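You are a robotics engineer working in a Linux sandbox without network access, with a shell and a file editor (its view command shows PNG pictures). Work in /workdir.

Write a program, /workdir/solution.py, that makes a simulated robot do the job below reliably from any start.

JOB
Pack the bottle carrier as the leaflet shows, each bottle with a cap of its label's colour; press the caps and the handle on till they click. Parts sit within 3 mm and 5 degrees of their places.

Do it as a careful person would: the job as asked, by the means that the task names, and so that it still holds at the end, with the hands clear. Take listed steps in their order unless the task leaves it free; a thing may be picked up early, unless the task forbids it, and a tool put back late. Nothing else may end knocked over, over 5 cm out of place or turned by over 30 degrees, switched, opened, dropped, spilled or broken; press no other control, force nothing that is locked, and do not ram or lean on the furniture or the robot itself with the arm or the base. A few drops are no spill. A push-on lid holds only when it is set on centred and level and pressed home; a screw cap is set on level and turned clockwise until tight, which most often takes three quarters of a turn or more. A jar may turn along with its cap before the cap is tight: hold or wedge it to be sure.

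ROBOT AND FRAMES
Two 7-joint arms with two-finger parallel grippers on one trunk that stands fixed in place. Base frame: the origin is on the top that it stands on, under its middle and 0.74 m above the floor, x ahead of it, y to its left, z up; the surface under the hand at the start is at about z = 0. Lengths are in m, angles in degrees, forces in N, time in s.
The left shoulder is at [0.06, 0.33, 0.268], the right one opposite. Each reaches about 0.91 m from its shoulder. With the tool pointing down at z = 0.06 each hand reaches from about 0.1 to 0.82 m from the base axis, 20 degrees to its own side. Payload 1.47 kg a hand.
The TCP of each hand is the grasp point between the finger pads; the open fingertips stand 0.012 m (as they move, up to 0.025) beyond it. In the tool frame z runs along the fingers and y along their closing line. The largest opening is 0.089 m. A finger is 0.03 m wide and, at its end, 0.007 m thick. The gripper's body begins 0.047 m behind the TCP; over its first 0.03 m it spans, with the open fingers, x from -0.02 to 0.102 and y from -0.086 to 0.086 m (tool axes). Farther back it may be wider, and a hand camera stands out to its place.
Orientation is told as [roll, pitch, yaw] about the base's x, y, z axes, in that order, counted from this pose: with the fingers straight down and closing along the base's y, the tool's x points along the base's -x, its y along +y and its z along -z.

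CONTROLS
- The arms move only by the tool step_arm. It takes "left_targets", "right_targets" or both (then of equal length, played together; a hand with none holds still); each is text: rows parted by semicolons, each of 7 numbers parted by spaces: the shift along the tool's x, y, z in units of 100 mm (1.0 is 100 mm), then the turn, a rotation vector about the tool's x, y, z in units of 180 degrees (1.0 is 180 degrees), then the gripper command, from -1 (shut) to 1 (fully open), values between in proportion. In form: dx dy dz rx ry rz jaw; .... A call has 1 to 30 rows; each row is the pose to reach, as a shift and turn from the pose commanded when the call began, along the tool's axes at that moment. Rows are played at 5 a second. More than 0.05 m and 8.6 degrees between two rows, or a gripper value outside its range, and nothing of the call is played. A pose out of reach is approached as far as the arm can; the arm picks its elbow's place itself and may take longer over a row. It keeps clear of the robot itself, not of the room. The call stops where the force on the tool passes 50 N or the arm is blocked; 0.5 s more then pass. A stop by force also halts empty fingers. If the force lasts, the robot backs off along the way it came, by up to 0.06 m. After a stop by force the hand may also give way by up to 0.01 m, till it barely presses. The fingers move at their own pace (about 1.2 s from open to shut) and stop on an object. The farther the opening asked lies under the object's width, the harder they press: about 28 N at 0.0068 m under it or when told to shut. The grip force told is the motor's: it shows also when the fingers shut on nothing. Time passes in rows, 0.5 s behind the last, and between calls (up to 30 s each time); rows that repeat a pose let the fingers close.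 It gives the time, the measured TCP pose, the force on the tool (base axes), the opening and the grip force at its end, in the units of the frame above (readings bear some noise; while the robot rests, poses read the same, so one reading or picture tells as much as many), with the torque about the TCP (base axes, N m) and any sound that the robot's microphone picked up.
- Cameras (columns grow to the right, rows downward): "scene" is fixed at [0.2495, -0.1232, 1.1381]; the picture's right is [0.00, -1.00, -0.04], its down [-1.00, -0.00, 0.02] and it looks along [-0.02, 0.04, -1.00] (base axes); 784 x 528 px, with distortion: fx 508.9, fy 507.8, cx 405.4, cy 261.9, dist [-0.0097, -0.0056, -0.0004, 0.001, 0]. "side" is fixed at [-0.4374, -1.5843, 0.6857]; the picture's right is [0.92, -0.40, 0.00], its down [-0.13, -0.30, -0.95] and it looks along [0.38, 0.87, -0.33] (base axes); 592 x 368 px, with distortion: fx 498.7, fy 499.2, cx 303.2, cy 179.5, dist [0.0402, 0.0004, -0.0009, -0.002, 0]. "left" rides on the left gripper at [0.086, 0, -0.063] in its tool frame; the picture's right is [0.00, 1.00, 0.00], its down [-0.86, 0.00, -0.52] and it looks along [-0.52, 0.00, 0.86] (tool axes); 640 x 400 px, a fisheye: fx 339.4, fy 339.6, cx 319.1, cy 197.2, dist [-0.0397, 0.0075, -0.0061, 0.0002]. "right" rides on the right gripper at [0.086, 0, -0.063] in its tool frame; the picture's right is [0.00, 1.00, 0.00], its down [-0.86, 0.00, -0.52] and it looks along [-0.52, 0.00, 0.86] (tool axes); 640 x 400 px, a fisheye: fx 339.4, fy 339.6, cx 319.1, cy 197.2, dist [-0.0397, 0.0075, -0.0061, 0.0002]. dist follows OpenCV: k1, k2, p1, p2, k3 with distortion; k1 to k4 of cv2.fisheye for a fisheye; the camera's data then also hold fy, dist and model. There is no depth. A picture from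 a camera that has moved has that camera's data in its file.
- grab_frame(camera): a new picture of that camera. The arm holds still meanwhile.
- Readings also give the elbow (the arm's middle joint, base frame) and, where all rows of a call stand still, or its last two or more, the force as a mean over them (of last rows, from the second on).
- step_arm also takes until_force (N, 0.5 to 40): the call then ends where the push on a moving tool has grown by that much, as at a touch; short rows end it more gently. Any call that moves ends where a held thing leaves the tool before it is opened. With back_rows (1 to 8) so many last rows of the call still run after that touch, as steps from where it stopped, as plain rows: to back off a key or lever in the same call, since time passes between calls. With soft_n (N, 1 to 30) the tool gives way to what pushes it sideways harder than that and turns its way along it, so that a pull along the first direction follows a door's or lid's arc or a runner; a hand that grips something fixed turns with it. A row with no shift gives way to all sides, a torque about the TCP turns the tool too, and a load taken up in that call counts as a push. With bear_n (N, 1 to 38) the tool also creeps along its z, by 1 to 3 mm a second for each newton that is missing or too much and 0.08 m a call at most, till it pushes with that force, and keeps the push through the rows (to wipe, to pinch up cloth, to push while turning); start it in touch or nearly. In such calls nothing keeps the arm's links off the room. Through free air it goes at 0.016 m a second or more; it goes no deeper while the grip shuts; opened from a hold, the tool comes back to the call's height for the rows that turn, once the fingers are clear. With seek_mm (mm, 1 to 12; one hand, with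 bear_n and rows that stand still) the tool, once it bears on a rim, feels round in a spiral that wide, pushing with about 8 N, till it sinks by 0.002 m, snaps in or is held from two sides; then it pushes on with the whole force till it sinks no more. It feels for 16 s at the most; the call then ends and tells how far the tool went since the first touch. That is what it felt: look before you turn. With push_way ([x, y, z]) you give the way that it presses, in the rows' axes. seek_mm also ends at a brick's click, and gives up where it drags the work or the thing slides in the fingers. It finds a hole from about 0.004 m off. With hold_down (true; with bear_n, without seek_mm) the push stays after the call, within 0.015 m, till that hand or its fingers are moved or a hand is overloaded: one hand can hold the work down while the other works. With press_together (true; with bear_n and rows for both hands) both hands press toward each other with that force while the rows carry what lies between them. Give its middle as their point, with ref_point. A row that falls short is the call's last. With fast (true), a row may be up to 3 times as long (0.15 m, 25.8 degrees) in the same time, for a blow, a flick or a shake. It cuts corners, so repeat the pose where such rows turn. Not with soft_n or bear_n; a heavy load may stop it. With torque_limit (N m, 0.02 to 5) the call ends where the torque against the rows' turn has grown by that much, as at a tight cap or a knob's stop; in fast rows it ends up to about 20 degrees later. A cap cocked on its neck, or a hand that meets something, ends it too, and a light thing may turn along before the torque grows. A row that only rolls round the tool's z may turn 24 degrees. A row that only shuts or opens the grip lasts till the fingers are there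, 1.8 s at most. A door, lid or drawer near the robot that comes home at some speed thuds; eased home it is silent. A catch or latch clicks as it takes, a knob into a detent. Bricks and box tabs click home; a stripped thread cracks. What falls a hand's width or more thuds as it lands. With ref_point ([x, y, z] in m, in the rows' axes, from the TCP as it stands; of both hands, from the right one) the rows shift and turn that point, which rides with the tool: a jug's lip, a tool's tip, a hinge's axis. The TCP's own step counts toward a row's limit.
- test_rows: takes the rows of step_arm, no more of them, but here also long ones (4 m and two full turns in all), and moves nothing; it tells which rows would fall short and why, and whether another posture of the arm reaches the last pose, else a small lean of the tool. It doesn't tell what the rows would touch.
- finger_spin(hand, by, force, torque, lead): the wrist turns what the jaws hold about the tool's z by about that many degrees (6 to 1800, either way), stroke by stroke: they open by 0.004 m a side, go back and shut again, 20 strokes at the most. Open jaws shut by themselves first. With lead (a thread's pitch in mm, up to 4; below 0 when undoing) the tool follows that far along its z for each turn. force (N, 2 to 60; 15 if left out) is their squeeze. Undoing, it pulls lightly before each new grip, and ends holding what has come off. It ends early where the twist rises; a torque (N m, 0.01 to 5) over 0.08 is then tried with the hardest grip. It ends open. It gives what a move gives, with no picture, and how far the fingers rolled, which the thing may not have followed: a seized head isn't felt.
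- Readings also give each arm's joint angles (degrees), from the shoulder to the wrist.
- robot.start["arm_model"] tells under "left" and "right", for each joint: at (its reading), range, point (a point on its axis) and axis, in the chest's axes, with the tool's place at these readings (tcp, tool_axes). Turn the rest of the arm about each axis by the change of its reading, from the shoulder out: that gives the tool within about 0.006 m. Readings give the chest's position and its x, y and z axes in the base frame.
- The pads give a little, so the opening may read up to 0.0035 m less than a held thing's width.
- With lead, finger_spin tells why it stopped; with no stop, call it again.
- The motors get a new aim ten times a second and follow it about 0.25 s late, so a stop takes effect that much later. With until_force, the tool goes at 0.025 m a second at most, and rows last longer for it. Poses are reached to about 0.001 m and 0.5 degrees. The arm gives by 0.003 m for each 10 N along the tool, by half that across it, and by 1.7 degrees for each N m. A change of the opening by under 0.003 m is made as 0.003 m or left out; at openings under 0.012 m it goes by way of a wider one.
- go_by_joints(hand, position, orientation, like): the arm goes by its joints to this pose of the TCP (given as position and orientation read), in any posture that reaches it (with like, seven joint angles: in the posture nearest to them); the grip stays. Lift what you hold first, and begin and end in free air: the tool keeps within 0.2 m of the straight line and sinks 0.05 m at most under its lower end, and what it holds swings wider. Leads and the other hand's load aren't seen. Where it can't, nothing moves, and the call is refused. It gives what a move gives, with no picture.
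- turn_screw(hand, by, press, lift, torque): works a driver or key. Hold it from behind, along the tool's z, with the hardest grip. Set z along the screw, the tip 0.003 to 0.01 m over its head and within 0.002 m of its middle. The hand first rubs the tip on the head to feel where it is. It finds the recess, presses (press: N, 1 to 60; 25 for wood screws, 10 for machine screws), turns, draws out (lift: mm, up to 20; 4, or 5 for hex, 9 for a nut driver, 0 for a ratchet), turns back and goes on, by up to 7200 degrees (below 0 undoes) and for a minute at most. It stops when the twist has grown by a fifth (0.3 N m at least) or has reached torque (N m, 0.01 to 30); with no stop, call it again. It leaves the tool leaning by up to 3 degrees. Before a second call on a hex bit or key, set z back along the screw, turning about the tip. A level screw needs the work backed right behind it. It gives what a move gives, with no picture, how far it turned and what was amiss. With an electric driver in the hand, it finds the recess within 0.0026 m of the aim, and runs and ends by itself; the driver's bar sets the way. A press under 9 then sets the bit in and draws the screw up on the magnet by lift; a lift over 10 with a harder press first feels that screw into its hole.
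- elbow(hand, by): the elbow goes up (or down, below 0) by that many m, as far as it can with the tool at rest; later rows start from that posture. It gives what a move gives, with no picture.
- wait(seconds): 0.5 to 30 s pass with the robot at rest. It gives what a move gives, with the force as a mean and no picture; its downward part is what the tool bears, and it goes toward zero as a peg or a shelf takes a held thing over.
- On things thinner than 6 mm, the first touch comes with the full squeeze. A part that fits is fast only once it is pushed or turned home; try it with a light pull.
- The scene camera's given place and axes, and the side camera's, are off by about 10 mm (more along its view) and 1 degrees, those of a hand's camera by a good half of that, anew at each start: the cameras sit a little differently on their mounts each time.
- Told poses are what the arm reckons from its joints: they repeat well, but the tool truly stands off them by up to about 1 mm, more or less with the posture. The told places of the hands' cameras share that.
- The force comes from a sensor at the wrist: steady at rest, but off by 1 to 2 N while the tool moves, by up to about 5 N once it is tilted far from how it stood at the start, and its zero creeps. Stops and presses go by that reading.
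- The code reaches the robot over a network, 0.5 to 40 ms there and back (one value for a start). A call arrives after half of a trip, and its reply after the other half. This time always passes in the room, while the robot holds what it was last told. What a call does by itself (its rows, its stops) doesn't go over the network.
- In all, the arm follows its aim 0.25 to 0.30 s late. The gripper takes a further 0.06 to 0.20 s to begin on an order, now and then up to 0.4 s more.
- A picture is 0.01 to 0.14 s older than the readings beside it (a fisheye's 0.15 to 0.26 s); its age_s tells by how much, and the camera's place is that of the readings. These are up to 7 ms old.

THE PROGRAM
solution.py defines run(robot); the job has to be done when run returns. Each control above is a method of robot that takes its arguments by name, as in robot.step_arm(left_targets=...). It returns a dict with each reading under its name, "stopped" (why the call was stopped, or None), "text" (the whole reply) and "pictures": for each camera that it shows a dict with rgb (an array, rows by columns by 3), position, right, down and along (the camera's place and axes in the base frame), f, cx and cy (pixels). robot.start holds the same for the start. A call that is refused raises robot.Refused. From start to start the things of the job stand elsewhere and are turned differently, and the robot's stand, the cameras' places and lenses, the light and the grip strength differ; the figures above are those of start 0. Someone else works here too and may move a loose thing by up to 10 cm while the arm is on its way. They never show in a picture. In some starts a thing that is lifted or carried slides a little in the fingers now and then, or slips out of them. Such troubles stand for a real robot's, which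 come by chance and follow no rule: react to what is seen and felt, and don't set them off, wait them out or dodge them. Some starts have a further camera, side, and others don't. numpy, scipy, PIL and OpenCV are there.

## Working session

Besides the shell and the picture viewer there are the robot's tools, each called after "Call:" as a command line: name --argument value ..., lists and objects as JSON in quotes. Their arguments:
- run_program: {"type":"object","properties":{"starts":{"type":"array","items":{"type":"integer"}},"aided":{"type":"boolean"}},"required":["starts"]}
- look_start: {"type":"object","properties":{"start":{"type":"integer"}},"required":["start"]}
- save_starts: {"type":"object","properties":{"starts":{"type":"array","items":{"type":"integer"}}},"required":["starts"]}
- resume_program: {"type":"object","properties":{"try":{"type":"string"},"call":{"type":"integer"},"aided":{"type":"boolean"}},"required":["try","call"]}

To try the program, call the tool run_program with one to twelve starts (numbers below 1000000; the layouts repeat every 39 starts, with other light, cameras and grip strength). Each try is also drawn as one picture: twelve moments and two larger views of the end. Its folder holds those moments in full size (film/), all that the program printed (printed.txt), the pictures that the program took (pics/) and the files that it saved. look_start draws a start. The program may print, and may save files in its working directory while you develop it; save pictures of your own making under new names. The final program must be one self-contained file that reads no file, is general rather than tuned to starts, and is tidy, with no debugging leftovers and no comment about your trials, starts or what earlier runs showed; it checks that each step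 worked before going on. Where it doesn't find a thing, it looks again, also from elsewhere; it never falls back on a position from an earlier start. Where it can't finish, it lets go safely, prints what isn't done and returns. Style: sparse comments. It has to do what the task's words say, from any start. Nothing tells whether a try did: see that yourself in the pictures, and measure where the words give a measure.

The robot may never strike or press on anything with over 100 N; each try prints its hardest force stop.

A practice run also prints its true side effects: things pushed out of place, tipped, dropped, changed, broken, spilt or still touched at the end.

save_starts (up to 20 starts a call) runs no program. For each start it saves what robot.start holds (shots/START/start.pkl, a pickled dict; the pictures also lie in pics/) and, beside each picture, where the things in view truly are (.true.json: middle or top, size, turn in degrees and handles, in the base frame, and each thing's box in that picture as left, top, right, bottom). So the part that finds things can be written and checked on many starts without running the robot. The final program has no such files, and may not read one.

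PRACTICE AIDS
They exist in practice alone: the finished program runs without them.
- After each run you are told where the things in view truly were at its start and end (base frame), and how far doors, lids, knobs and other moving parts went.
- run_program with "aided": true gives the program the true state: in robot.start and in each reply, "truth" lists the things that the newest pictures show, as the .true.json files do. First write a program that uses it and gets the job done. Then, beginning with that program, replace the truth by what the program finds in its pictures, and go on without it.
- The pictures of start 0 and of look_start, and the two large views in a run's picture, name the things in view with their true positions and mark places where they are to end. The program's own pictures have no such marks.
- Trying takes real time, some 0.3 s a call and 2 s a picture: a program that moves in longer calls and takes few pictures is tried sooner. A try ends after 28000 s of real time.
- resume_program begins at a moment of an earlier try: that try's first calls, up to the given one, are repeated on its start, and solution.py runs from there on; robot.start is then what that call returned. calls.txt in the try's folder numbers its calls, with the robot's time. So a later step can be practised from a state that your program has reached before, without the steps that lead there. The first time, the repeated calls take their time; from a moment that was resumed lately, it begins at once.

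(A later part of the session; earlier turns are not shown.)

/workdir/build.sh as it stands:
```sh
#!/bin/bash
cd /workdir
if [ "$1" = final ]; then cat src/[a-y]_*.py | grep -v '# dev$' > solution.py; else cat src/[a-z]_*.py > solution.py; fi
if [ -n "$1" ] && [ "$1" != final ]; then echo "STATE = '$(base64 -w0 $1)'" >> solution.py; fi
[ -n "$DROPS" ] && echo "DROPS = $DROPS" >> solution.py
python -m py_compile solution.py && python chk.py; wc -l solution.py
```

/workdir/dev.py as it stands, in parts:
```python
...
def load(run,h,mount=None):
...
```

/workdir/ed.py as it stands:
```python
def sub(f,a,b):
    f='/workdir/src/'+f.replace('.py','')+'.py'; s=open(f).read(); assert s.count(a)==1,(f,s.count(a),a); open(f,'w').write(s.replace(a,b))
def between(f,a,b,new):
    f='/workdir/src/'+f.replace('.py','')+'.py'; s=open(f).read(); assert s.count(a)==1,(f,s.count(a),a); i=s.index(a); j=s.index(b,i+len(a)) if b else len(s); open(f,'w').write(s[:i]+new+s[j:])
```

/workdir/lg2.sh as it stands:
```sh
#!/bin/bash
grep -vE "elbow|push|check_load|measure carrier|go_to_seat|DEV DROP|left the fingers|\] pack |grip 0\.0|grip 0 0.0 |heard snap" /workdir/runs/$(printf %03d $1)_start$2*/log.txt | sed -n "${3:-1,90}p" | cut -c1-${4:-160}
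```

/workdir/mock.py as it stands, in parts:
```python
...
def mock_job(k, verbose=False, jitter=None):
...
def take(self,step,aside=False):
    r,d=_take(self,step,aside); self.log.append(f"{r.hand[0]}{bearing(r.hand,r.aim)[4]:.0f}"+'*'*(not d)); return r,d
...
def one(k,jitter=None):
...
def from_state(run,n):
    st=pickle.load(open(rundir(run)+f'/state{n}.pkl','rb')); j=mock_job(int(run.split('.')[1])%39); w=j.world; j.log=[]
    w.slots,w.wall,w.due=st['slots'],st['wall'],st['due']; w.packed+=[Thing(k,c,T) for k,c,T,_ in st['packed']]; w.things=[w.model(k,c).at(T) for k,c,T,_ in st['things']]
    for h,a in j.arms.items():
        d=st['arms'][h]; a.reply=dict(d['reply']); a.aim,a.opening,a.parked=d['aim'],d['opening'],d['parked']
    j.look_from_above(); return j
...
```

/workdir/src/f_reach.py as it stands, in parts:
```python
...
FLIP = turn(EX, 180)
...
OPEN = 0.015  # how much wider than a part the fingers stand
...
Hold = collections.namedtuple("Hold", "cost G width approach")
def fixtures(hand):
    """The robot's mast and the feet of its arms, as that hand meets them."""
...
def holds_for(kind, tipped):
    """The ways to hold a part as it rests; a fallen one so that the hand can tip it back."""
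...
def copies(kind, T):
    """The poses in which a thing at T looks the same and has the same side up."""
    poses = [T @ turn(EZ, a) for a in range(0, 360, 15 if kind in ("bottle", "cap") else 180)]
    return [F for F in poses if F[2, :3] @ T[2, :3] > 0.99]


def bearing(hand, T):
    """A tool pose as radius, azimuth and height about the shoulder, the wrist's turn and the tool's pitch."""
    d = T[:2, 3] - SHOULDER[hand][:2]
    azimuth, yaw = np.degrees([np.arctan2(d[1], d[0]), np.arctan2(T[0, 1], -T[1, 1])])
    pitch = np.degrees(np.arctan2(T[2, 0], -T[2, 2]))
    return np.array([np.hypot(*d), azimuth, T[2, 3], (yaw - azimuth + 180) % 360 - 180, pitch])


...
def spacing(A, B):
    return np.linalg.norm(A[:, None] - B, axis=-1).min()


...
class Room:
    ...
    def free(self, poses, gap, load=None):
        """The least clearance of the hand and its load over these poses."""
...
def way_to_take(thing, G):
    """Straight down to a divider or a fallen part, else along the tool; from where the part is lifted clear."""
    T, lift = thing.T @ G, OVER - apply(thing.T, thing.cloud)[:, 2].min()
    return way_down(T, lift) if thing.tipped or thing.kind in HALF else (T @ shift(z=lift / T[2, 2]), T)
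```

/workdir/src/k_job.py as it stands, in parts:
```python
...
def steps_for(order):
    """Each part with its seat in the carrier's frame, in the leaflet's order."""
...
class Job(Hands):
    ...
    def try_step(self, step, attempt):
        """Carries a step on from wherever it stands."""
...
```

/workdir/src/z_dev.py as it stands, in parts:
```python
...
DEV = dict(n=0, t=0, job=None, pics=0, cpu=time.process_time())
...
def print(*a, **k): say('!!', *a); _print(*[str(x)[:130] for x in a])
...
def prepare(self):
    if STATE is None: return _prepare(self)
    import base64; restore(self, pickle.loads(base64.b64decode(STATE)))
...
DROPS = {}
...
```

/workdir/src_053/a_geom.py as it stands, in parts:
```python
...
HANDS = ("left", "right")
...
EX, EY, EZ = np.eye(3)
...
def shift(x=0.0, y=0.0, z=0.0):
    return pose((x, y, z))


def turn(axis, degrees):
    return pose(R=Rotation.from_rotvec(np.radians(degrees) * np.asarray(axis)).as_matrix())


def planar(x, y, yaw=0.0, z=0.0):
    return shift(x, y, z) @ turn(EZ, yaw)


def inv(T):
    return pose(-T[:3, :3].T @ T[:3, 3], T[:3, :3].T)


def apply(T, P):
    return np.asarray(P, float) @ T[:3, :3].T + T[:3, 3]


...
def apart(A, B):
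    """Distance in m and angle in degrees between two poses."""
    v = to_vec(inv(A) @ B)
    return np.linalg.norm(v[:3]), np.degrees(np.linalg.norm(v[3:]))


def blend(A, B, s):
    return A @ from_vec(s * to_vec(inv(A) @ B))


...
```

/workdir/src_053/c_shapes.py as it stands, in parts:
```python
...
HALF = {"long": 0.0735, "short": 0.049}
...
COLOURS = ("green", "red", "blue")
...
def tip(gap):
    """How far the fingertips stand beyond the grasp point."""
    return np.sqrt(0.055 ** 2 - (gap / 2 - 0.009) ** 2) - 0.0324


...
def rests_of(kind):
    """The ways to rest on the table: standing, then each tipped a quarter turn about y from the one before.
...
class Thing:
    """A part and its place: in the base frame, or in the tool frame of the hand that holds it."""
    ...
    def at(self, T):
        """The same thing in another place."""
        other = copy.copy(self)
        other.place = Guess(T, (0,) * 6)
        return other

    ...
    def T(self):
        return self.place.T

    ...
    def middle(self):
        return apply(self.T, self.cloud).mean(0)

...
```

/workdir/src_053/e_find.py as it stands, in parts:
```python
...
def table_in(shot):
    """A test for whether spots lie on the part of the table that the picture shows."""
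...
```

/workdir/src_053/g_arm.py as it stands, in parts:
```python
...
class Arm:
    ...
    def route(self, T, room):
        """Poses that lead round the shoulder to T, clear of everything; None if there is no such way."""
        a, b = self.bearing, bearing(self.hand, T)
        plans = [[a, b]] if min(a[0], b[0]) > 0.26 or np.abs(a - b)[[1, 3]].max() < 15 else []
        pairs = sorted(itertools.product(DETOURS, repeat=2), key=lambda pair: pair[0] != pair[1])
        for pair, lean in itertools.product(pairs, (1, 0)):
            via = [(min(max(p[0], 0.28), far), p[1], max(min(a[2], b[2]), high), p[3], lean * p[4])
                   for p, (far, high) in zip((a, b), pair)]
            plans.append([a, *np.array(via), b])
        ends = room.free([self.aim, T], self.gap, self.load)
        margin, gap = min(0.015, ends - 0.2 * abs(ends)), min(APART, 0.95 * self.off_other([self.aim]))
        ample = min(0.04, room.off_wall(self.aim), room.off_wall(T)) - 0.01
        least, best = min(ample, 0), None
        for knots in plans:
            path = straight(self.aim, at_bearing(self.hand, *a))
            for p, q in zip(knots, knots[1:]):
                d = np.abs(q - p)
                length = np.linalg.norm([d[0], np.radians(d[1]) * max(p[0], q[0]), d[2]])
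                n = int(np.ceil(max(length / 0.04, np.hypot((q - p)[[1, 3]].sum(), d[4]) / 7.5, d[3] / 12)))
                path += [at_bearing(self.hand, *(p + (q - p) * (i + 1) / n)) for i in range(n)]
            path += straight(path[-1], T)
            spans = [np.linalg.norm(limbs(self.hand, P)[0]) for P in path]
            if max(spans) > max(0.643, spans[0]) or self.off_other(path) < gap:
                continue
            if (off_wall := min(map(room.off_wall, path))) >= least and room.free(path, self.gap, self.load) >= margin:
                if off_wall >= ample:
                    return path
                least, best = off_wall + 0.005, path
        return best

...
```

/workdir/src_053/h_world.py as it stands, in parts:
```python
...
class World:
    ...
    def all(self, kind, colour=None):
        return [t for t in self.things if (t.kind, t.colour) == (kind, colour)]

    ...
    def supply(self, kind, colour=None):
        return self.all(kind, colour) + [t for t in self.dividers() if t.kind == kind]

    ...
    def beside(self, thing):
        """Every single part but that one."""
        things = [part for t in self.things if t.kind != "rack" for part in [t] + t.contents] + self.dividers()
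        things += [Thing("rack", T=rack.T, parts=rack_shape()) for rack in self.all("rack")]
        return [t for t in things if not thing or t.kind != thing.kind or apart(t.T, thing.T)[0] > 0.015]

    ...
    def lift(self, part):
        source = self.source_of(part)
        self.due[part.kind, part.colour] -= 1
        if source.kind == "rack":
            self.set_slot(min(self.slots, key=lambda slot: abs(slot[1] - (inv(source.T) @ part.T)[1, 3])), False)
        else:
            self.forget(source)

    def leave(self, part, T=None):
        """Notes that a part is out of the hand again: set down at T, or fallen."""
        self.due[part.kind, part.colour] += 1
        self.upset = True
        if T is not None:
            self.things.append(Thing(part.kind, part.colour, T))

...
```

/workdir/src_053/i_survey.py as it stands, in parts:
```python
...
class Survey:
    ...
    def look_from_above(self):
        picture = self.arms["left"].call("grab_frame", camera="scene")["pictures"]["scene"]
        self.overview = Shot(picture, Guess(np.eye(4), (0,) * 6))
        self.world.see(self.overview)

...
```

Call:
resume_program --try "055_start205" --call 146

```text
start 205: the program ran to its end; ended at 831 s after 360 calls; force stops 0; side effects: none; picture: runs/056_start205/film.png
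truly, at the start (base frame, m): wooden bottle carrier middle [0.575, -0.057, 0.089], turned -75.0 degrees; long divider middle [0.756, 0.134, 0.038], turned -25.0 degrees; short divider middle [0.723, 0.061, 0.038], turned -25.0 degrees; short divider middle [0.74, 0.098, 0.038], turned -25.0 degrees; oil bottle middle [0.334, -0.205, 0.063], turned -29.0 degrees; oil bottle middle [0.27, 0.171, 0.063], turned -80.0 degrees; vinegar bottle middle [0.136, -0.01, 0.063], turned 97.0 degrees; vinegar bottle middle [0.528, -0.205, 0.063], turned -7.0 degrees; must bottle middle [0.453, 0.152, 0.063], turned 166.0 degrees; must bottle middle [0.432, 0.081, 0.063], turned 140.0 degrees; green bottle cap middle [0.842, 0.209, 0.014], turned 139.0 degrees; green bottle cap middle [0.415, 0.002, 0.014], turned 128.0 degrees; red bottle cap middle [0.699, 0.004, 0.014], turned 140.0 degrees; red bottle cap middle [0.792, -0.17, 0.014], turned -43.0 degrees; blue bottle cap middle [0.721, -0.059, 0.014], turned 112.0 degrees; blue bottle cap middle [0.73, -0.151, 0.014], turned 29.0 degrees
truly, at the end (base frame, m): wooden bottle carrier middle [0.578, -0.059, 0.089], turned -75.0 degrees; long divider middle [0.578, -0.059, 0.038], turned 105.0 degrees; short divider middle [0.572, -0.035, 0.038], turned -165.0 degrees; short divider middle [0.585, -0.082, 0.038], turned -165.0 degrees; oil bottle middle [0.334, -0.205, 0.063], turned -29.0 degrees; oil bottle middle [0.27, 0.171, 0.063], turned -80.0 degrees; vinegar bottle middle [0.136, -0.01, 0.063], turned 97.0 degrees; vinegar bottle middle [0.528, -0.205, 0.063], turned -7.0 degrees; must bottle middle [0.453, 0.152, 0.063], turned 166.0 degrees; must bottle middle [0.432, 0.081, 0.063], turned 140.0 degrees;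 green bottle cap middle [0.29, -0.035, 0.014], turned 139.0 degrees; green bottle cap middle [0.415, 0.002, 0.014], turned 128.0 degrees; red bottle cap middle [0.699, 0.004, 0.014], turned 140.0 degrees; red bottle cap middle [0.792, -0.17, 0.014], turned -43.0 degrees; blue bottle cap middle [0.721, -0.059, 0.014], turned 112.0 degrees; blue bottle cap middle [0.73, -0.151, 0.014], turned 29.0 degrees
Stopped: dev until
Not done: green bottle, green bottle, red bottle, red bottle, blue bottle, blue bottle, green cap, green cap, red cap, red cap, bl
```

```bash
cd /workdir; cat > mf.py <<'E'
from mock import *
import warnings; warnings.filterwarnings('ignore')
def fall(seed,verbose=False):
    rng=np.random.default_rng(seed); k=seed%39; j=mock_job(k); w=j.world; j.log=[]; j.look_from_above()
    for a in j.arms.values(): a.want=None
    j.prepare(); steps=steps_for(COLOURS); s=int(rng.choice(16,p=np.r_[[2]*3,[1]*13]/19))
    for st in steps[:s]:
        w.lift(w.supply(st.kind,st.colour)[0]); w.packed.append(st)
    st=steps[s]; src=w.supply(st.kind,st.colour)[0]; w.lift(src); C=w.one('carrier').T
    tipped=0 if st.kind=='handle' else 2 if st.kind in HALF else 1 if st.kind=='bottle' else int(rng.choice([1,1,2]))
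    oth=np.concatenate([apply(o.T,o.cloud) for o in w.beside(None)+fixtures('left')]); oth=oth[oth[:,2]<0.045]*(1,1,0)
    on_top=table_in(j.overview)
    for _ in range(500):
        u=rng.choice([0,rng.uniform()]); p=src.T[:2,3]*(1-u)+C[:2,3]*u+rng.normal(0,0.05,2); T=planar(*p,rng.uniform(0,360))@rests_of(st.kind)[tipped].T
        t=Thing(st.kind,st.colour,T); P=apply(T,t.cloud)*(1,1,0)
        gap=spacing(P[::2],oth)
        if gap>0.004 and (np.abs(apply(inv(C),t.middle)[:2])>(0.08,0.055)).any() and apply(inv(w.wall),P)[:,1].max()<-0.01: break
    w.leave(st,T); t0=time.time(); msg='ok'
    if verbose: return j,st
    for attempt in range(3):
        try: j.try_step(st,attempt); msg='ok'; break
        except Trouble as e: msg='FAIL '+str(e)
    return f"{seed} L{k} s{s} {st} t{tipped} ({p[0]:.2f},{p[1]:.2f}) gap {gap*1e3:.0f} {msg} a{attempt} {time.time()-t0:.0f}s "+' '.join(j.log)
def go(seed):
    try: return fall(seed)
    except Exception as e: return f'{seed} CRASH {e!r}'
if __name__=='__main__':
    from multiprocessing import Pool
    ks=range(int(sys.argv[1]),int(sys.argv[2])) if len(sys.argv)==3 else [int(a) for a in sys.argv[1:] if a.isdigit()]
    for r in Pool(2).imap(go,ks): print(r,flush=True)
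E
OMP_NUM_THREADS=1 timeout 560 python mf.py 0 156 > mf.out 2>&1; wc -l mf.out; grep -c " ok " mf.out; grep -v " ok a0" mf.out | cut -c1-190
```

```text
72 mf.out
67
5 L5 s12 red cap t1 (0.35,0.03) gap 15 FAIL no hand can take the red cap a2 12s l0*
20 L20 s2 short divider t2 (0.26,-0.51) gap 12 FAIL no hand can take the short divider a2 7s r-10* r0* r-30*
27 L27 s10 green cap t1 (0.16,-0.40) gap 44 FAIL no hand can take the green cap a2 8s r0*
37 L37 s10 green cap t1 (0.15,0.10) gap 21 FAIL no hand can take the green cap a2 11s 
40 L1 s10 green cap t1 (0.02,-0.23) gap 26 FAIL no hand can take the green cap a2 8s 
```

```bash
cd /workdir; pgrep -fa "mf.py|mock.py" | head -3; grep " ok a0" mf.out | awk '{print NF}' | sort -n | uniq -c | tail -8; sort -t' ' -k1,1n mf.out | awk 'NF>16' | cut -c1-150 | head
```

```text
      2 12
     27 13
     15 14
     21 15
      2 16
5 L5 s12 red cap t1 (0.35,0.03) gap 15 FAIL no hand can take the red cap a2 12s l0*
20 L20 s2 short divider t2 (0.26,-0.51) gap 12 FAIL no hand can take the short divider a2 7s r-10* r0* r-30*
27 L27 s10 green cap t1 (0.16,-0.40) gap 44 FAIL no hand can take the green cap a2 8s r0*
37 L37 s10 green cap t1 (0.15,0.10) gap 21 FAIL no hand can take the green cap a2 11s 
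40 L1 s10 green cap t1 (0.02,-0.23) gap 26 FAIL no hand can take the green cap a2 8s 
```

```bash
cd /workdir; cat > t77.py <<'E'
from mf import *
for seed in (5,20,27,37,40):
    j,st=fall(seed,True); w=j.world; t=w.things[-1]
    near=sorted(((round(float(apart(o.T,t.T)[0]),3),str(o),o.T[:2,3].round(2).tolist()) for o in w.beside(t)+fixtures('left')))[:4]
    print(seed,t,t.middle.round(3),'axis',t.T[:2,2].round(2),near)
    for hand in HANDS:
        room=w.room(hand,t); res=[]
        for hold in holds_for(t.kind,t.tipped):
            for F in copies(t.kind,t.T):
                way=way_to_take(t.at(F),hold.approach); s=max(map(room.strain,way))
                res.append((room.free([blend(*way,q) for q in (1,.85,.7,.5,.25,0)],hold.width+OPEN),s,hold.cost,bearing(hand,way[1]).round(2).tolist()))
        ok=[r for r in res if np.isfinite(r[1])]
        print('  ',hand,len(ok),'reachable; best',max(ok,default=None),'| best any %.4f'%max(res)[0])
E
OMP_NUM_THREADS=1 python t77.py 2>&1 | cut -c1-260 | sed 's/np.float64//g'
```

```text
5 red cap [0.35 0.03 0.01] axis [-0.58 -0.82] [(0.071, 'green bottle', [0.29, 0.05]), (0.093, 'green bottle', [0.28, 0.1]), (0.101, 'short divider', [0.26, 0.08]), (0.119, 'red bottle', [0.24, 0.05])]
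   left 20 reachable; best ((-0.008269351004293025), (0.2285501462929314), 8, [0.41, -44.02, 0.03, -81.13, 30.0]) | best any -0.0083
   right 10 reachable; best ((-0.010246491948935916), (0.0003555472772669648), 1.0, [0.45, 51.65, 0.03, 3.2, 60.0]) | best any -0.0083
20 short divider [ 0.26 -0.51  0.  ] axis [-0.32 -0.95] [(0.042, 'rack', [0.31, -0.46]), (0.079, 'blue cap', [0.2, -0.48]), (0.122, 'red cap', [0.26, -0.36]), (0.123, 'green cap', [0.35, -0.58])]
   left 0 reachable; best None | best any -0.0033
   right 20 reachable; best ((-0.0033045270906281246), (4.942859036381571), 5.25, [0.25, -44.51, 0.02, -153.96, -15.0]) | best any 0.0030
27 green cap [ 0.16 -0.4   0.01] axis [-0.82  0.57] [(0.128, 'red cap', [0.3, -0.44]), (0.136, 'foot', [0.06, -0.33]), (0.184, 'rack', [0.34, -0.32]), (0.21, 'red cap', [0.23, -0.2])]
   left 0 reachable; best None | best any -0.0163
   right 0 reachable; best None | best any 0.0047
37 green cap [0.15 0.1  0.01] axis [ 0.58 -0.81] [(0.081, 'blue bottle', [0.22, 0.1]), (0.107, 'blue bottle', [0.23, 0.05]), (0.113, 'short divider', [0.25, 0.08]), (0.128, 'red bottle', [0.27, 0.11])]
   left 7 reachable; best ((-0.017869888469139266), (0.2535720733317338), 8, [0.24, -68.73, 0.02, 14.23, 0.0]) | best any -0.0099
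   right 14 reachable; best ((-0.017869888469139266), (2.199991552013829), 8, [0.44, 78.43, 0.02, -132.93, 0.0]) | best any -0.0099
40 green cap [ 0.02 -0.23  0.01] axis [0.76 0.65] [(0.102, 'foot', [0.06, -0.33]), (0.151, 'green bottle', [0.15, -0.18]), (0.18, 'green cap', [0.15, -0.18]), (0.183, 'green bottle', [0.16, -0.13])]
   left 0 reachable; best None | best any -0.0248
   right 9 reachable; best ((-0.024699021310447655), (1.9156861822020566), 8, [0.11, 106.24, 0.03, 114.17, 30.0]) | best any -0.0020
```

```bash
cd /workdir; cat > e.py <<'E'
from ed import *
between('f_reach','    body, width = (0.074, 0.042)','def copies(','''    body, across = (0.074, 0.042) if kind == "bottle" else (-2 * foot, rest.width)
    grips = [(x, 0, across) for x in np.linspace(0.015, body - 0.015, 3)] + [(body / 2, 90, body)] * (kind == "cap")
    for (x, yaw, width), pitch, side in itertools.product(grips, (0, 30, 45), (0, 180)):
        ends = planar(foot + x, 0, yaw + side, rest.low + 0.015 * np.sin(np.radians(pitch)))
        G = inv(rest.T) @ ends @ FLIP @ turn(EY, pitch) @ shift(z=-tip(width))
        yield Hold(8, G, width, G)  # a last resort in a tight corner


''')
E
python e.py; sed -n '/^def holds_for/,/^def copies/p' src/f_reach.py; OMP_NUM_THREADS=1 timeout 500 python mf.py 5 20 27 37 40 | cut -c1-170
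```

```text
def holds_for(kind, tipped):
    """The ways to hold a part as it rests; a fallen one so that the hand can tip it back."""
    if not tipped:
        grip = GRIP[kind]
        for (rank, along), pitch in itertools.product(enumerate(grip.along), PITCHES):
            a = np.radians(pitch)
            up = grip.low + 0.008 * np.cos(a) + (0.008 if kind == "bottle" else 0.015) * abs(np.sin(a))
            G = shift(along, 0, up) @ FLIP @ turn(EY, pitch) @ shift(z=0.008 - tip(grip.width))
            yield Hold(abs(pitch) / 20 + 1.5 * rank, G, grip.width, G)
            if kind == "cap" and abs(pitch) < 35 and not along:
                high = shift(z=0.007) @ G
                for roll in both(20):
                    yield Hold(abs(pitch) / 20 + 2, high, grip.width, shift(z=0.021) @ turn(EX, roll) @ shift(z=-0.021) @ high)
        return
    rest = rests_of(kind)[tipped]
    foot = apply(rest.T, Thing(kind).cloud)[:, 0].min()
    for lean, side in itertools.product((30, 45, 60, 15), (1, -1)):
        a = np.radians(lean)
        ends = shift(foot + rest.low_next + 0.015 * np.cos(a), 0, rest.low + 0.015 * np.sin(a))
        tool = ends @ turn(EZ, 90 - 90 * side) @ FLIP @ turn(EY, -side * lean) @ shift(z=-tip(rest.width))
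        upright = 90 - lean if side > 0 else lean - 90
        G = inv(rest.T) @ tool
        cost = lean / 60 + 3 * (upright < -35) + 5 * (abs(upright) > 65)
        yield Hold(cost, G, rest.width, G)
        if kind in HALF and tipped == 2:
            other_end = inv(rest.T) @ turn(EZ, 180) @ tool
            yield Hold(cost, turn(EZ, 180) @ other_end, rest.width, other_end)
    body, across = (0.074, 0.042) if kind == "bottle" else (-2 * foot, rest.width)
    grips = [(x, 0, across) for x in np.linspace(0.015, body - 0.015, 3)] + [(body / 2, 90, body)] * (kind == "cap")
    for (x, yaw, width), pitch, side in itertools.product(grips, (0, 30, 45), (0, 180)):
        ends = planar(foot + x, 0, yaw + side, rest.low + 0.015 * np.sin(np.radians(pitch)))
        G = inv(rest.T) @ ends @ FLIP @ turn(EY, pitch) @ shift(z=-tip(width))
        yield Hold(8, G, width, G)  # a last resort in a tight corner


def copies(kind, T):
5 L5 s12 red cap t1 (0.35,0.03) gap 15 ok a0 31s r45* r-30* r-0
20 L20 s2 short divider t2 (0.26,-0.51) gap 12 FAIL no hand can take the short divider a2 8s r-10* r0* r-30*
27 L27 s10 green cap t1 (0.16,-0.40) gap 44 ok a0 29s r45* r-30* r-0
37 L37 s10 green cap t1 (0.15,0.10) gap 21 FAIL no hand can take the green cap a2 12s 
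40 L1 s10 green cap t1 (0.02,-0.23) gap 26 FAIL no hand can take the green cap a2 9s 
```

```bash
cd /workdir; sed -n 74,117p src/z_dev.py | cut -c1-260; grep -n "pack \(green\|red\|blue\)" runs/055_start97/log.txt | cut -c1-60
```

```text
    j.look_from_above()
    for a in j.arms.values(): a.look()
_pack = Job.try_step
def pack(self, step, *a):
    if a[0] == 0: DEV['n0'] = DEV['n']
    if len(self.world.packed) >= DROPS.get('until', 99) and a[0] == 0: raise Stuck('dev until')
    if DEV['n'] - DEV['n0'] > 330: raise Stuck('dev limit')
    dump(self, 0); say('pack', str(step)); return _pack(self, step, *a)
Job.try_step = pack
STATE = None
_prepare = Survey.prepare
def prepare(self):
    if STATE is None: return _prepare(self)
    import base64; restore(self, pickle.loads(base64.b64decode(STATE)))
Survey.prepare = prepare
_init = Survey.__init__
def init(self, robot):
    if STATE is not None:
        import base64; st = pickle.loads(base64.b64decode(STATE))
        robot.start = {**st['arms']['left']['reply'], **robot.start, 'arm_model': {h: {'axis': [[0, 0, 1]] * 7} for h in HANDS}}
    _init(self, robot); DEV['job'] = self
Survey.__init__ = init
_run = run
def run(robot):
    try: _run(robot)
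    except Exception as e: say(traceback.format_exc()); _print('CRASH', repr(e)[:150])
    say('end cpu', round(time.process_time() - DEV['cpu']))
_slot = World.set_slot
def set_slot(self, slot, filled):
    if filled != (slot in self.slots): say('slot', slot, filled)
    _slot(self, slot, filled)
World.set_slot = set_slot
DROPS = {}
_check = Hands.check_grip
def check_grip(arm):
    _check(arm)
    j = DEV['job']; key = len(j.world.packed)
    if DROPS.get(key):
        x, y, z, pitch = DROPS[key].pop(0)
        if x is None:
            arm.line(shift(z=z - arm.aim[2, 3]) @ arm.aim @ turn(EY, pitch)); arm.grip(0.03); arm.call('wait', seconds=2); arm.grip(0); say('DEV DROP'); _check(arm)
        T = planar(x, y, 0, z) @ turn(EZ, bearing(arm.hand, shift(x, y))[1]) @ FLIP @ turn(EY, arm.bearing[4] + pitch)
        room = j.world.room(arm.hand); arm.travel(j.plan(arm, room, T), room); arm.grip(0.08); arm.call('wait', seconds=2); arm.grip(0); say('DEV DROP'); _check(arm)
Hands.check_grip = staticmethod(check_grip)
64:[198 t292 p26] pack green bottle
74:[224 t332 p30] pack green bottle
84:[262 t390 p34] pack red bottle
95:[289 t431 p38] pack red bottle
105:[315 t474 p42] pack blue bottle
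115:[345 t519 p46] pack blue bottle
125:[371 t565 p50] pack green cap
140:[404 t617 p54] pack green cap
153:[432 t658 p58] pack red cap
168:[478 t724 p62] pack red cap
181:[505 t772 p66] pack blue cap
194:[532 t812 p70] pack blue cap
```

```bash
cd /workdir; cat >> src/z_dev.py <<'E'
_holds = holds_for
def holds_for(kind, tipped):
    hs = list(_holds(kind, tipped)); j = DEV.get('job')
    if tipped and DROPS.get('carry') and j:
        if any(a.load and a.load.was and a.load.kind == kind for a in j.arms.values()): DEV['did' + kind] = 1
        if not DEV.get('did' + kind): hs = [h for h in hs if h.cost == 8 and (kind != 'cap' or tipped == 2 or h.width > 0.025)]
    return iter(hs)
E
DROPS='{"until":10,"carry":1,8:[(0.52,0.15,0.17,35)],9:[(0.48,0.25,0.07,50)]}' ./build.sh runs/055_start97/state345.pkl | tail -1
```

```text
2370 solution.py
```

Call:
resume_program --try "055_start97" --call 345

```text
start 97: the program ran to its end; ended at 918 s after 243 calls; force stops 2, the hardest at 68 N; side effects: none; picture: runs/057_start97/film.png
truly, at the start (base frame, m): wooden bottle carrier middle [0.295, 0.05, 0.089], turned -90.0 degrees; long divider middle [0.403, -0.184, 0.038], turned -77.0 degrees; short divider middle [0.325, -0.202, 0.038], turned -77.0 degrees; short divider middle [0.364, -0.193, 0.038], turned -77.0 degrees; oil bottle middle [0.394, 0.143, 0.063], turned -5.0 degrees; oil bottle middle [0.226, 0.224, 0.063], turned 50.0 degrees; vinegar bottle middle [0.113, 0.09, 0.063], turned -40.0 degrees; vinegar bottle middle [0.304, 0.291, 0.063], turned -11.0 degrees; must bottle middle [0.091, 0.221, 0.063], turned 13.0 degrees; must bottle middle [0.523, 0.208, 0.063], turned -108.0 degrees; green bottle cap middle [0.193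, -0.078, 0.014], turned -29.0 degrees; green bottle cap middle [0.417, 0.085, 0.014], turned 167.0 degrees; red bottle cap middle [0.332, -0.092, 0.014], turned -24.0 degrees; red bottle cap middle [0.322, -0.298, 0.014], turned 49.0 degrees; blue bottle cap middle [0.144, -0.175, 0.014], turned -52.0 degrees; blue bottle cap middle [0.422, -0.011, 0.014], turned -36.0 degrees
truly, at the end (base frame, m): wooden bottle carrier middle [0.569, 0.22, 0.089], turned -52.0 degrees; long divider middle [0.569, 0.22, 0.038], turned -52.0 degrees; short divider middle [0.554, 0.239, 0.038], turned -142.0 degrees; short divider middle [0.584, 0.201, 0.038], turned -142.0 degrees; oil bottle middle [0.518, 0.244, 0.071], turned 33.0 degrees; oil bottle middle [0.558, 0.274, 0.071], turned 61.0 degrees; vinegar bottle middle [0.549, 0.204, 0.071], turned -41.0 degrees; vinegar bottle middle [0.588, 0.235, 0.071], turned -2.0 degrees; must bottle middle [0.617, 0.197, 0.071], turned 38.0 degrees; must bottle middle [0.578, 0.167, 0.071], turned -176.0 degrees; green bottle cap middle [0.518, 0.244, 0.124], turned -35.0 degrees; green bottle cap middle [0.606, 0.281, 0.014], turned -68.0 degrees; red bottle cap middle [0.332, -0.092, 0.014], turned -24.0 degrees; red bottle cap middle [0.322, -0.298, 0.014], turned 49.0 degrees; blue bottle cap middle [0.144, -0.175, 0.014], turned -52.0 degrees; blue bottle cap middle [0.439, -0.01, 0.014], turned -74.0 degrees
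blue bottle: the left arm stopped in row 5 (left hand): the force on the tool passed its limit at 68 N (the readings are from afte
blue bottle: the left hand met something on its way down
blue bottle: the left hand met something on its way down
green cap: the right arm stopped in row 1 (right hand): the force on the tool passed its limit at 64 N (the readings are from afte
green cap: the green cap cannot be brought to its seat
green cap: the green cap cannot be brought to its seat
Stopped: dev until
Not done: green cap, red cap, red cap, blue cap, blue cap, handle
```

```bash
cd /workdir; ./lg2.sh 57 97 1,70p 140
```

```text
sed: -e expression #1, char 6: extra characters after command
```

```bash
cd /workdir; grep -vE "elbow|measure carrier|heard snap" runs/057_start97/log.txt | cut -c1-170 | head -70
```

```text
[5 t521 p3] pack blue bottle
[9 t527 p4] go_over ===== blue bottle left bbot(90,222) direct [  0.12 -74.35   0.13  -0.67 -20.  ]
[13 t536 p5] measure blue bottle [-0.42  0.22 -0.01  0.   -0.    0.  ]
[16 t540 p5] grip 0 0.0189 27.8
[22 t548 p5] !! blue bottle: the left arm stopped in row 5 (left hand): the force on the tool passed its limit at 68 N (the readings are from after the stop); the command
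[22 t548 p5] pack blue bottle
[23 t549 p5] grip 0 0.0225 27.7
[28 t555 p6] check_load 0.08 [ 39.93  -0.   122.76   0.    20.1    0.  ] 0.0225
[34 t562 p7] see None +car(510,172)
[43 t572 p8] check_load 0.15 [ 39.93  -0.   122.76   0.    20.1    0.  ] 0.0219
[45 t579 p8] !! blue bottle: the left hand met something on its way down
[45 t579 p8] pack blue bottle
[46 t580 p8] grip 0 0.0216 28.6
[51 t585 p9] check_load 0.07 [ 39.93  -0.   122.76   0.    20.1    0.  ] 0.0216
[53 t591 p9] !! blue bottle: the left hand met something on its way down
[53 t591 p9] pack blue bottle
[54 t592 p9] grip 0 0.0216 28.1
[61 t601 p10] check_load 0.03 [ 39.93  -0.   122.76   0.    20.1    0.  ] 0.0216
[64 t613 p10] grip 0.034 0.0339 0.1
[65 t615 p10] set_down bbot(220,105) [  0.28 -54.67   0.33  -5.33 -20.1 ]
[69 t619 p11] see left -gcap(416,85) ~bbot^(191,159)64
[87 t666 p12] see right ~bcap^(431,-2)17
[89 t672 p12] go_over ===== blue bottle right bbot^(189,159) INDIRECT [ 0.46 68.46  0.03 53.04 45.  ]
[94 t684 p12] grip 0 0.042 27.0
[99 t693 p13] check_load 0.69 [  42.3     0.11   61.55  -70.19   -0.04 -165.75] 0.042
[104 t706 p13] grip 0.057 0.0573 0.1
[105 t708 p13] set_down bbot(255,70) [  0.44  65.74   0.27 114.25 -45.9 ]
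[110 t717 p14] see right ~bcap(438,-10)16
[110 t717 p14] go_over ===== blue bottle right bbot(254,72) direct [ 0.44 64.37  0.13 -4.37 40.  ]
[114 t730 p15] measure blue bottle [-1.16 -0.22 -1.19 -0.   -0.    0.  ]
[117 t734 p15] grip 0 0.0216 27.7
[123 t743 p16] check_load 0.86 [-75.54  -0.04 106.81   0.06 -38.26   0.02] 0.0216
[127 t751 p17] check_load 0.89 [-75.22  -0.63 107.96   0.3  -37.61   0.1 ] 0.0216
[127 t751 p17] go_to_seat [  0.71  46.3    0.22 -44.49  38.26]
[131 t759 p17]    push 0.0 at [-0.26  0.29 -1.56] rot [ 0.15 -0.08  0.11] F [-0.09  0.2   0.2 ] M [-0.02  0.01 -0.02]
[132 t760 p17] grip 0.027 0.0273 0.1
[133 t761 p17] pack green cap
[135 t767 p17]    UNTWIST right [-105.   -33.1  147.1   64.1  -11.5   61.7   51.7] [44.6, -20.0, 0.2, 105.3, 0.2, 94.7, 0.1] None
[139 t770 p18] go_over ===== green cap right gcap(192,-78) direct [ 0.28 62.26  0.03 -2.48 -0.  ]
[143 t780 p19] measure green cap [-0.34  0.18 -0.85 -0.    0.   -0.  ]
[146 t784 p19] grip 0 0.024 27.9
[150 t790 p19] !! green cap: the right arm stopped in row 1 (right hand): the force on the tool passed its limit at 64 N (the readings are from after the stop); the comma
[150 t790 p19] pack green cap
[151 t791 p19] grip 0 0.024 28.7
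[155 t795 p20] check_load 0.49 [-0.69 -0.01 29.97  0.   -0.    0.  ] 0.024
[170 t813 p21] see None +car(574,224)
[170 t813 p21] !! green cap: the green cap cannot be brought to its seat
[170 t813 p21] pack green cap
[171 t815 p21] grip 0 0.024 27.9
[171 t815 p21] !! green cap: the green cap cannot be brought to its seat
[171 t815 p21] pack green cap
[172 t815 p21] grip 0 0.024 27.7
[185 t831 p22] check_load 0.48 [-0.7  -0.01 29.94  0.   -0.01  0.  ] 0.024
[188 t844 p22] grip 0.039 0.0387 0.1
[189 t846 p22] set_down gcap(360,105) [ 0.53 55.41  0.23  4.59  0.01]
[212 t873 p23] go_over ===== green cap left gcap(360,105) direct [  0.37 -36.84   0.03   6.8   -0.  ]
[216 t883 p24] measure green cap [-0.35 -0.28 -0.6  -0.    0.    0.  ]
[219 t887 p24] grip 0 0.0237 27.9
[225 t892 p25] check_load 0.51 [ 0.32 -0.03 29.76  0.   -0.   -0.  ] 0.0237
[225 t892 p25] measure bottle [-0.67 -0.25  0.04  0.   -0.   -0.  ]
[229 t897 p26] check_load 0.48 [ 0.31  0.17 29.65 -0.03 -0.    0.  ] 0.0237
[229 t897 p26] measure bottle [-0.08 -1.14 -0.04  0.   -0.   -0.  ]
[229 t897 p26] go_to_seat [  0.47 -10.62   0.18 -26.59   0.  ]
[233 t902 p26]    push 0.0 at [0.07 0.55 0.62] rot [-0.35 -0.09 -0.09] F [ 0.3 -0.4  1. ] M [ 0.01 -0.02  0.  ]
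[235 t907 p26] grip 0.032 0.0324 0.1
[236 t908 p26] !! Stopped: dev until
[243 t918 p26] !! Not done: green cap, red cap, red cap, blue cap, blue cap, handle
[243 t918 p26] end cpu 58
```

View /workdir/runs/057_start97/film.png

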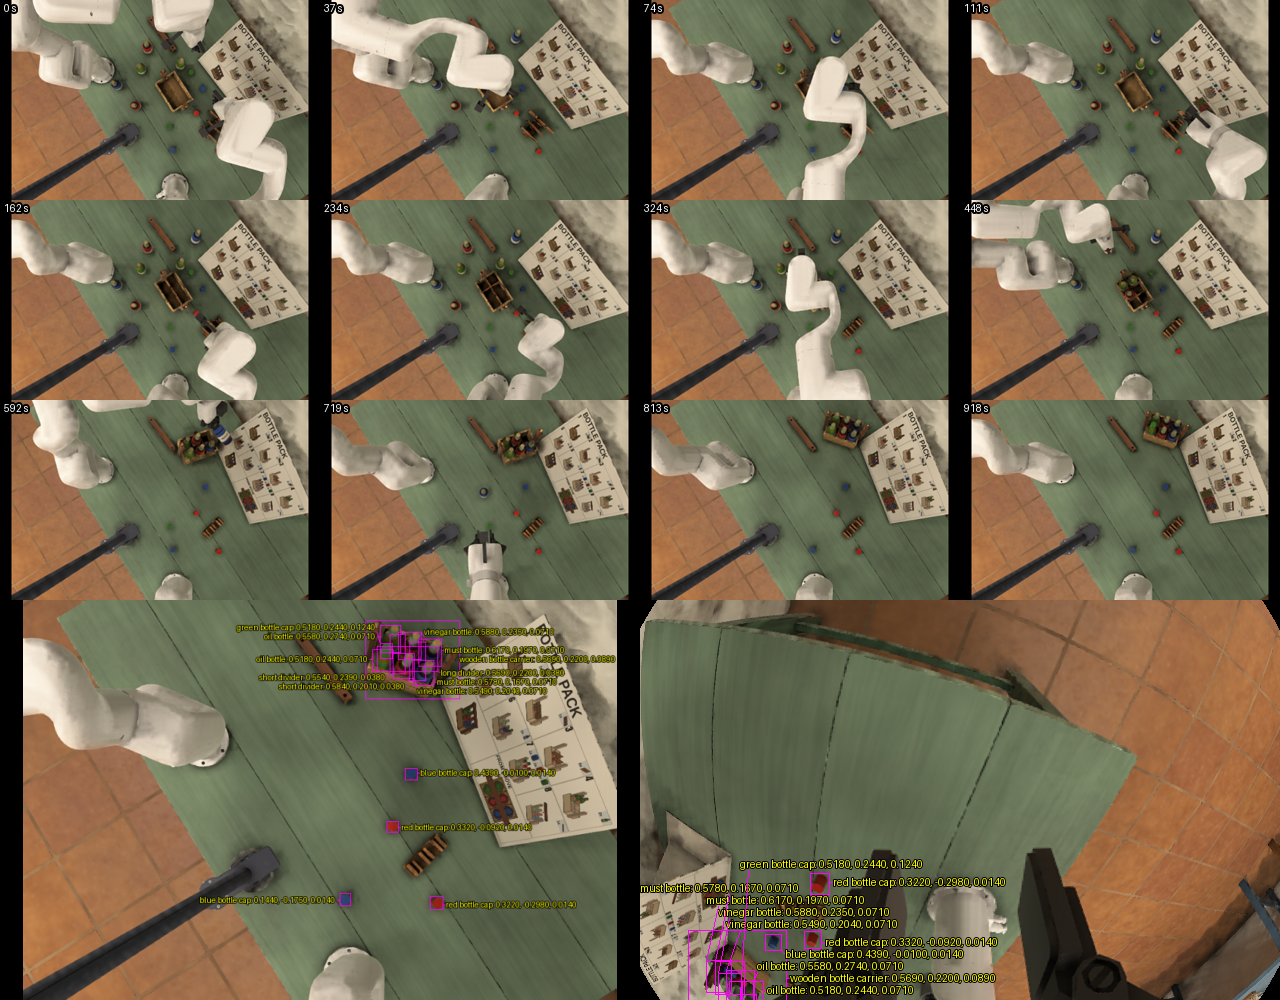

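```bash
cd /workdir; sed -n '360,372p' runs/057_start97/calls.txt; wc -l runs/057_start97/calls.txt; cat runs/057_start97/printed.txt | cut -c1-420; sed -n 1,30p src/z_dev.py | cut -c1-200
```

```text
360 538.7 s step_arm
361 540.0 s step_arm
362 541.8 s step_arm
363 541.8 s test_rows
364 543.9 s step_arm
365 545.2 s step_arm
366 546.5 s step_arm
367 548.0 s step_arm
368 548.7 s step_arm
369 549.5 s test_rows
370 551.8 s step_arm
371 553.7 s step_arm
372 554.7 s wait
588 runs/057_start97/calls.txt
blue bottle: the left arm stopped in row 5 (left hand): the force on the tool passed its limit at 68 N (the readings are from afte
blue bottle: the left hand met something on its way down
blue bottle: the left hand met something on its way down
green cap: the right arm stopped in row 1 (right hand): the force on the tool passed its limit at 64 N (the readings are from afte
green cap: the green cap cannot be brought to its seat
green cap: the green cap cannot be brought to its seat
Stopped: dev until
Not done: green cap, red cap, red cap, blue cap, blue cap, handle


# ---- development only
import pickle, time, traceback, os
np.set_printoptions(suppress=True, precision=2, linewidth=220)
DEV = dict(n=0, t=0, job=None, pics=0, cpu=time.process_time())
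def pv(T): v = to_vec(T); return np.r_[v[:3] * 1e3, np.degrees(v[3:])].round(2)
_print = print
def say(*a): _print(f"[{DEV['n']} t{DEV['t']:.0f} p{DEV['pics']}]", *a, file=open('log.txt', 'a'), flush=True)
def print(*a, **k): say('!!', *a); _print(*[str(x)[:130] for x in a])
_call = Arm.call
def call(self, control, **k):
    r = _call(self, control, **k); DEV['n'] += 1; DEV['t'] = r.get('time', DEV['t'])
    if r.get('heard'): say('   heard', r['heard'])
    if control == 'test_rows' and 'short' in r['text']: say('   test_rows', r['text'][:150])
    if control == 'go_by_joints': say('   UNTWIST', self.hand, self.joints, r[self.hand + '_joint angles'], r['stopped'])
    if control == 'elbow': say('   elbow', self.hand, k['by'], r[self.hand + '_elbow'])
    if control == 'grab_frame': DEV['pics'] += 1; DEV['pic'] = r['pictures'][k['camera']]
    return r
Arm.call = call
_look = Arm.look
def look(self):
    s = _look(self); j = DEV['job']; s.n = DEV['pics']; w = j.world
    ok, jpg = cv2.imencode('.png', DEV['pic']['rgb'][..., ::-1])
    pickle.dump(dict(pic={**DEV['pic'], 'rgb': None}, png=jpg, hand=self.hand, tool=s.base, gap=s.gap, upset=w.upset, mount=self.mount.T, slots=list(w.slots), due=dict(w.due),
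                     things=[(t.kind, t.colour, t.T) for t in w.things], packed=[(t.kind, t.colour, t.T) for t in w.packed],
                     load=self.load and (self.load.kind, self.load.colour, self.load.T)), open(f"s{s.n:03d}.pkl", 'wb'))
    return s
Arm.look = look
def wrap(cls, name, show):
```

```bash
cd /workdir; cat > t78.py <<'E'
from mock import *
j=from_state('55.97',345); w=j.world; arm=j.arms['left']
for a in j.arms.values(): a.want=None
arm,d=j.take(steps_for(COLOURS)[8]); room=w.room(arm.hand)
T = planar(0.52,0.15, 0, 0.17) @ turn(EZ, bearing(arm.hand, shift(0.52,0.15))[1]) @ FLIP @ turn(EY, arm.bearing[4] + 35)
p=arm.route(T,room); print(arm.hand,'start',room.free([arm.aim],arm.gap,arm.load),'end',room.free([T],arm.gap,arm.load), p and [round(float(room.free([P],arm.gap,arm.load)),3) for P in p])
E
OMP_NUM_THREADS=1 python t78.py
cat > e.py <<'E'
from ed import *
sub('g_arm','''        least, best = min(ample, 0), None
        for knots in plans:
''','''        least, best = min(ample, 0), None

        def clear(path):
            between = path[4:-4] if margin < 0 else []  # a tight start or end does not excuse the rest
            return all(room.free(part, self.gap, self.load) >= need for part, need in ((path, margin), (between, 0)) if part)

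        for knots in plans:
''')
sub('g_arm','''>= least and room.free(path, self.gap, self.load) >= margin:''','''>= least and clear(path):''')
E
python e.py; OMP_NUM_THREADS=1 python t78.py; DROPS='{"until":10,"carry":1,9:[(0.18,0.2,0.09,40)]}' ./build.sh runs/055_start97/state371.pkl | tail -1
```

```text
left start 0.03 end -0.00861669731444538 [0.03, 0.03, 0.03, 0.03, 0.03, 0.03, 0.007, -0.01, -0.007, -0.001, 0.027, 0.03, 0.03, 0.03, 0.03, 0.008, -0.002, -0.009, -0.009]
left start 0.03 end -0.00861669731444538 [0.03, 0.03, 0.03, 0.03, 0.03, 0.03, 0.03, 0.03, 0.03, 0.03, 0.03, 0.03, 0.03, 0.03, 0.03, 0.03, 0.03, 0.03, 0.01, -0.008, -0.01, -0.009, -0.009]
2375 solution.py
```

Call:
resume_program --try "055_start97" --call 371

```text
start 97: the program ran to its end; ended at 617 s after 34 calls; force stops 0; side effects: none; picture: runs/058_start97/film.png
truly, at the start (base frame, m): wooden bottle carrier middle [0.295, 0.05, 0.089], turned -90.0 degrees; long divider middle [0.403, -0.184, 0.038], turned -77.0 degrees; short divider middle [0.325, -0.202, 0.038], turned -77.0 degrees; short divider middle [0.364, -0.193, 0.038], turned -77.0 degrees; oil bottle middle [0.394, 0.143, 0.063], turned -5.0 degrees; oil bottle middle [0.226, 0.224, 0.063], turned 50.0 degrees; vinegar bottle middle [0.113, 0.09, 0.063], turned -40.0 degrees; vinegar bottle middle [0.304, 0.291, 0.063], turned -11.0 degrees; must bottle middle [0.091, 0.221, 0.063], turned 13.0 degrees; must bottle middle [0.523, 0.208, 0.063], turned -108.0 degrees; green bottle cap middle [0.193, -0.078, 0.014], turned -29.0 degrees; green bottle cap middle [0.417, 0.085, 0.014], turned 167.0 degrees; red bottle cap middle [0.332, -0.092, 0.014], turned -24.0 degrees; red bottle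 cap middle [0.322, -0.298, 0.014], turned 49.0 degrees; blue bottle cap middle [0.144, -0.175, 0.014], turned -52.0 degrees; blue bottle cap middle [0.422, -0.011, 0.014], turned -36.0 degrees
truly, at the end (base frame, m): wooden bottle carrier middle [0.296, 0.05, 0.089], turned -90.0 degrees; long divider middle [0.296, 0.05, 0.038], turned -90.0 degrees; short divider middle [0.296, 0.074, 0.038], turned -180.0 degrees; short divider middle [0.296, 0.026, 0.038], turned -180.0 degrees; oil bottle middle [0.272, 0.098, 0.071], turned -5.0 degrees; oil bottle middle [0.32, 0.098, 0.071], turned 21.0 degrees; vinegar bottle middle [0.271, 0.049, 0.071], turned -70.0 degrees; vinegar bottle middle [0.321, 0.05, 0.071], turned -41.0 degrees; must bottle middle [0.322, 0.001, 0.071], turned 133.0 degrees; must bottle middle [0.272, 0.001, 0.071], turned 147.0 degrees; green bottle cap middle [0.193, -0.078, 0.014], turned -29.0 degrees; green bottle cap middle [0.536, 0.245, 0.014], turned 137.0 degrees; red bottle cap middle [0.332, -0.092, 0.014], turned -24.0 degrees; red bottle cap middle [0.322, -0.298, 0.014], turned 49.0 degrees; blue bottle cap middle [0.144, -0.175, 0.014], turned -52.0 degrees; blue bottle cap middle [0.422, -0.011, 0.014], turned -36.0 degrees
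Stopped: 'NoneType' object is not iterable
Not done: green cap, green cap, red cap, red cap, blue cap, blue cap, handle
```

```bash
cd /workdir; grep -vE "elbow|measure carrier|heard snap" runs/058_start97/log.txt | cut -c1-150 | head -50
```

```text
[5 t567 p3] pack green cap
[9 t575 p4] go_over ===== green cap left gcap(416,85) direct [  0.43 -34.55   0.03   4.62  -0.  ]
[13 t584 p5] measure green cap [-0.61  0.62 -0.69 -0.    0.    0.  ]
[16 t588 p5] grip 0 0.024 27.3
[18 t589 p5]    test_rows left hand would fall short: row 11, 12, 13, 14 (row 11: joint 4 at its end (1 is at the shoulder); short by 0.03 m and 6.0 d
[18 t589 p5] !! Stopped: 'NoneType' object is not iterable
[23 t594 p6] check_load 0.51 [ 0.29  0.03 29.91 -0.   -0.    0.  ] 0.024
[26 t606 p6] grip 0.039 0.0387 0.0
[27 t608 p6] set_down gcap(535,245) [  0.48 -10.12   0.23 -49.88   0.  ]
[34 t617 p6] !! Not done: green cap, green cap, red cap, red cap, blue cap, blue cap, handle
[34 t617 p6] end cpu 6
```

```bash
cd /workdir; DROPS='{"until":11,"carry":1,9:[(0.52,0.235,0.07,50)]}' ./build.sh runs/055_start97/state371.pkl | tail -1
```

```text
2375 solution.py
```

Call:
resume_program --try "055_start97" --call 371

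```text
start 97: the program ran to its end; ended at 902 s after 197 calls; force stops 0; side effects: none; picture: runs/059_start97/film.png
truly, at the start (base frame, m): wooden bottle carrier middle [0.295, 0.05, 0.089], turned -90.0 degrees; long divider middle [0.403, -0.184, 0.038], turned -77.0 degrees; short divider middle [0.325, -0.202, 0.038], turned -77.0 degrees; short divider middle [0.364, -0.193, 0.038], turned -77.0 degrees; oil bottle middle [0.394, 0.143, 0.063], turned -5.0 degrees; oil bottle middle [0.226, 0.224, 0.063], turned 50.0 degrees; vinegar bottle middle [0.113, 0.09, 0.063], turned -40.0 degrees; vinegar bottle middle [0.304, 0.291, 0.063], turned -11.0 degrees; must bottle middle [0.091, 0.221, 0.063], turned 13.0 degrees; must bottle middle [0.523, 0.208, 0.063], turned -108.0 degrees; green bottle cap middle [0.193, -0.078, 0.014], turned -29.0 degrees; green bottle cap middle [0.417, 0.085, 0.014], turned 167.0 degrees; red bottle cap middle [0.332, -0.092, 0.014], turned -24.0 degrees; red bottle cap middle [0.322, -0.298, 0.014], turned 49.0 degrees; blue bottle cap middle [0.144, -0.175, 0.014], turned -52.0 degrees; blue bottle cap middle [0.422, -0.011, 0.014], turned -36.0 degrees
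truly, at the end (base frame, m): wooden bottle carrier middle [0.296, 0.05, 0.089], turned -90.0 degrees; long divider middle [0.296, 0.05, 0.038], turned -90.0 degrees; short divider middle [0.296, 0.074, 0.038], turned -180.0 degrees; short divider middle [0.296, 0.025, 0.038], turned -180.0 degrees; oil bottle middle [0.272, 0.098, 0.071], turned -5.0 degrees; oil bottle middle [0.321, 0.098, 0.071], turned 20.0 degrees; vinegar bottle middle [0.271, 0.049, 0.071], turned -70.0 degrees; vinegar bottle middle [0.321, 0.05, 0.071], turned -41.0 degrees; must bottle middle [0.322, 0.001, 0.071], turned 133.0 degrees; must bottle middle [0.272, 0.001, 0.071], turned 147.0 degrees; green bottle cap middle [0.272, 0.098, 0.124], turned -87.0 degrees; green bottle cap middle [0.321, 0.098, 0.124], turned 6.0 degrees; red bottle cap middle [0.332, -0.092, 0.014], turned -24.0 degrees; red bottle cap middle [0.322, -0.298, 0.014], turned 49.0 degrees; blue bottle cap middle [0.144, -0.175, 0.014], turned -52.0 degrees; blue bottle cap middle [0.422, -0.011, 0.014], turned -36.0 degrees
green cap: the green cap left the fingers
The green cap fell
Stopped: dev until
Not done: red cap, red cap, blue cap, blue cap, handle
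```

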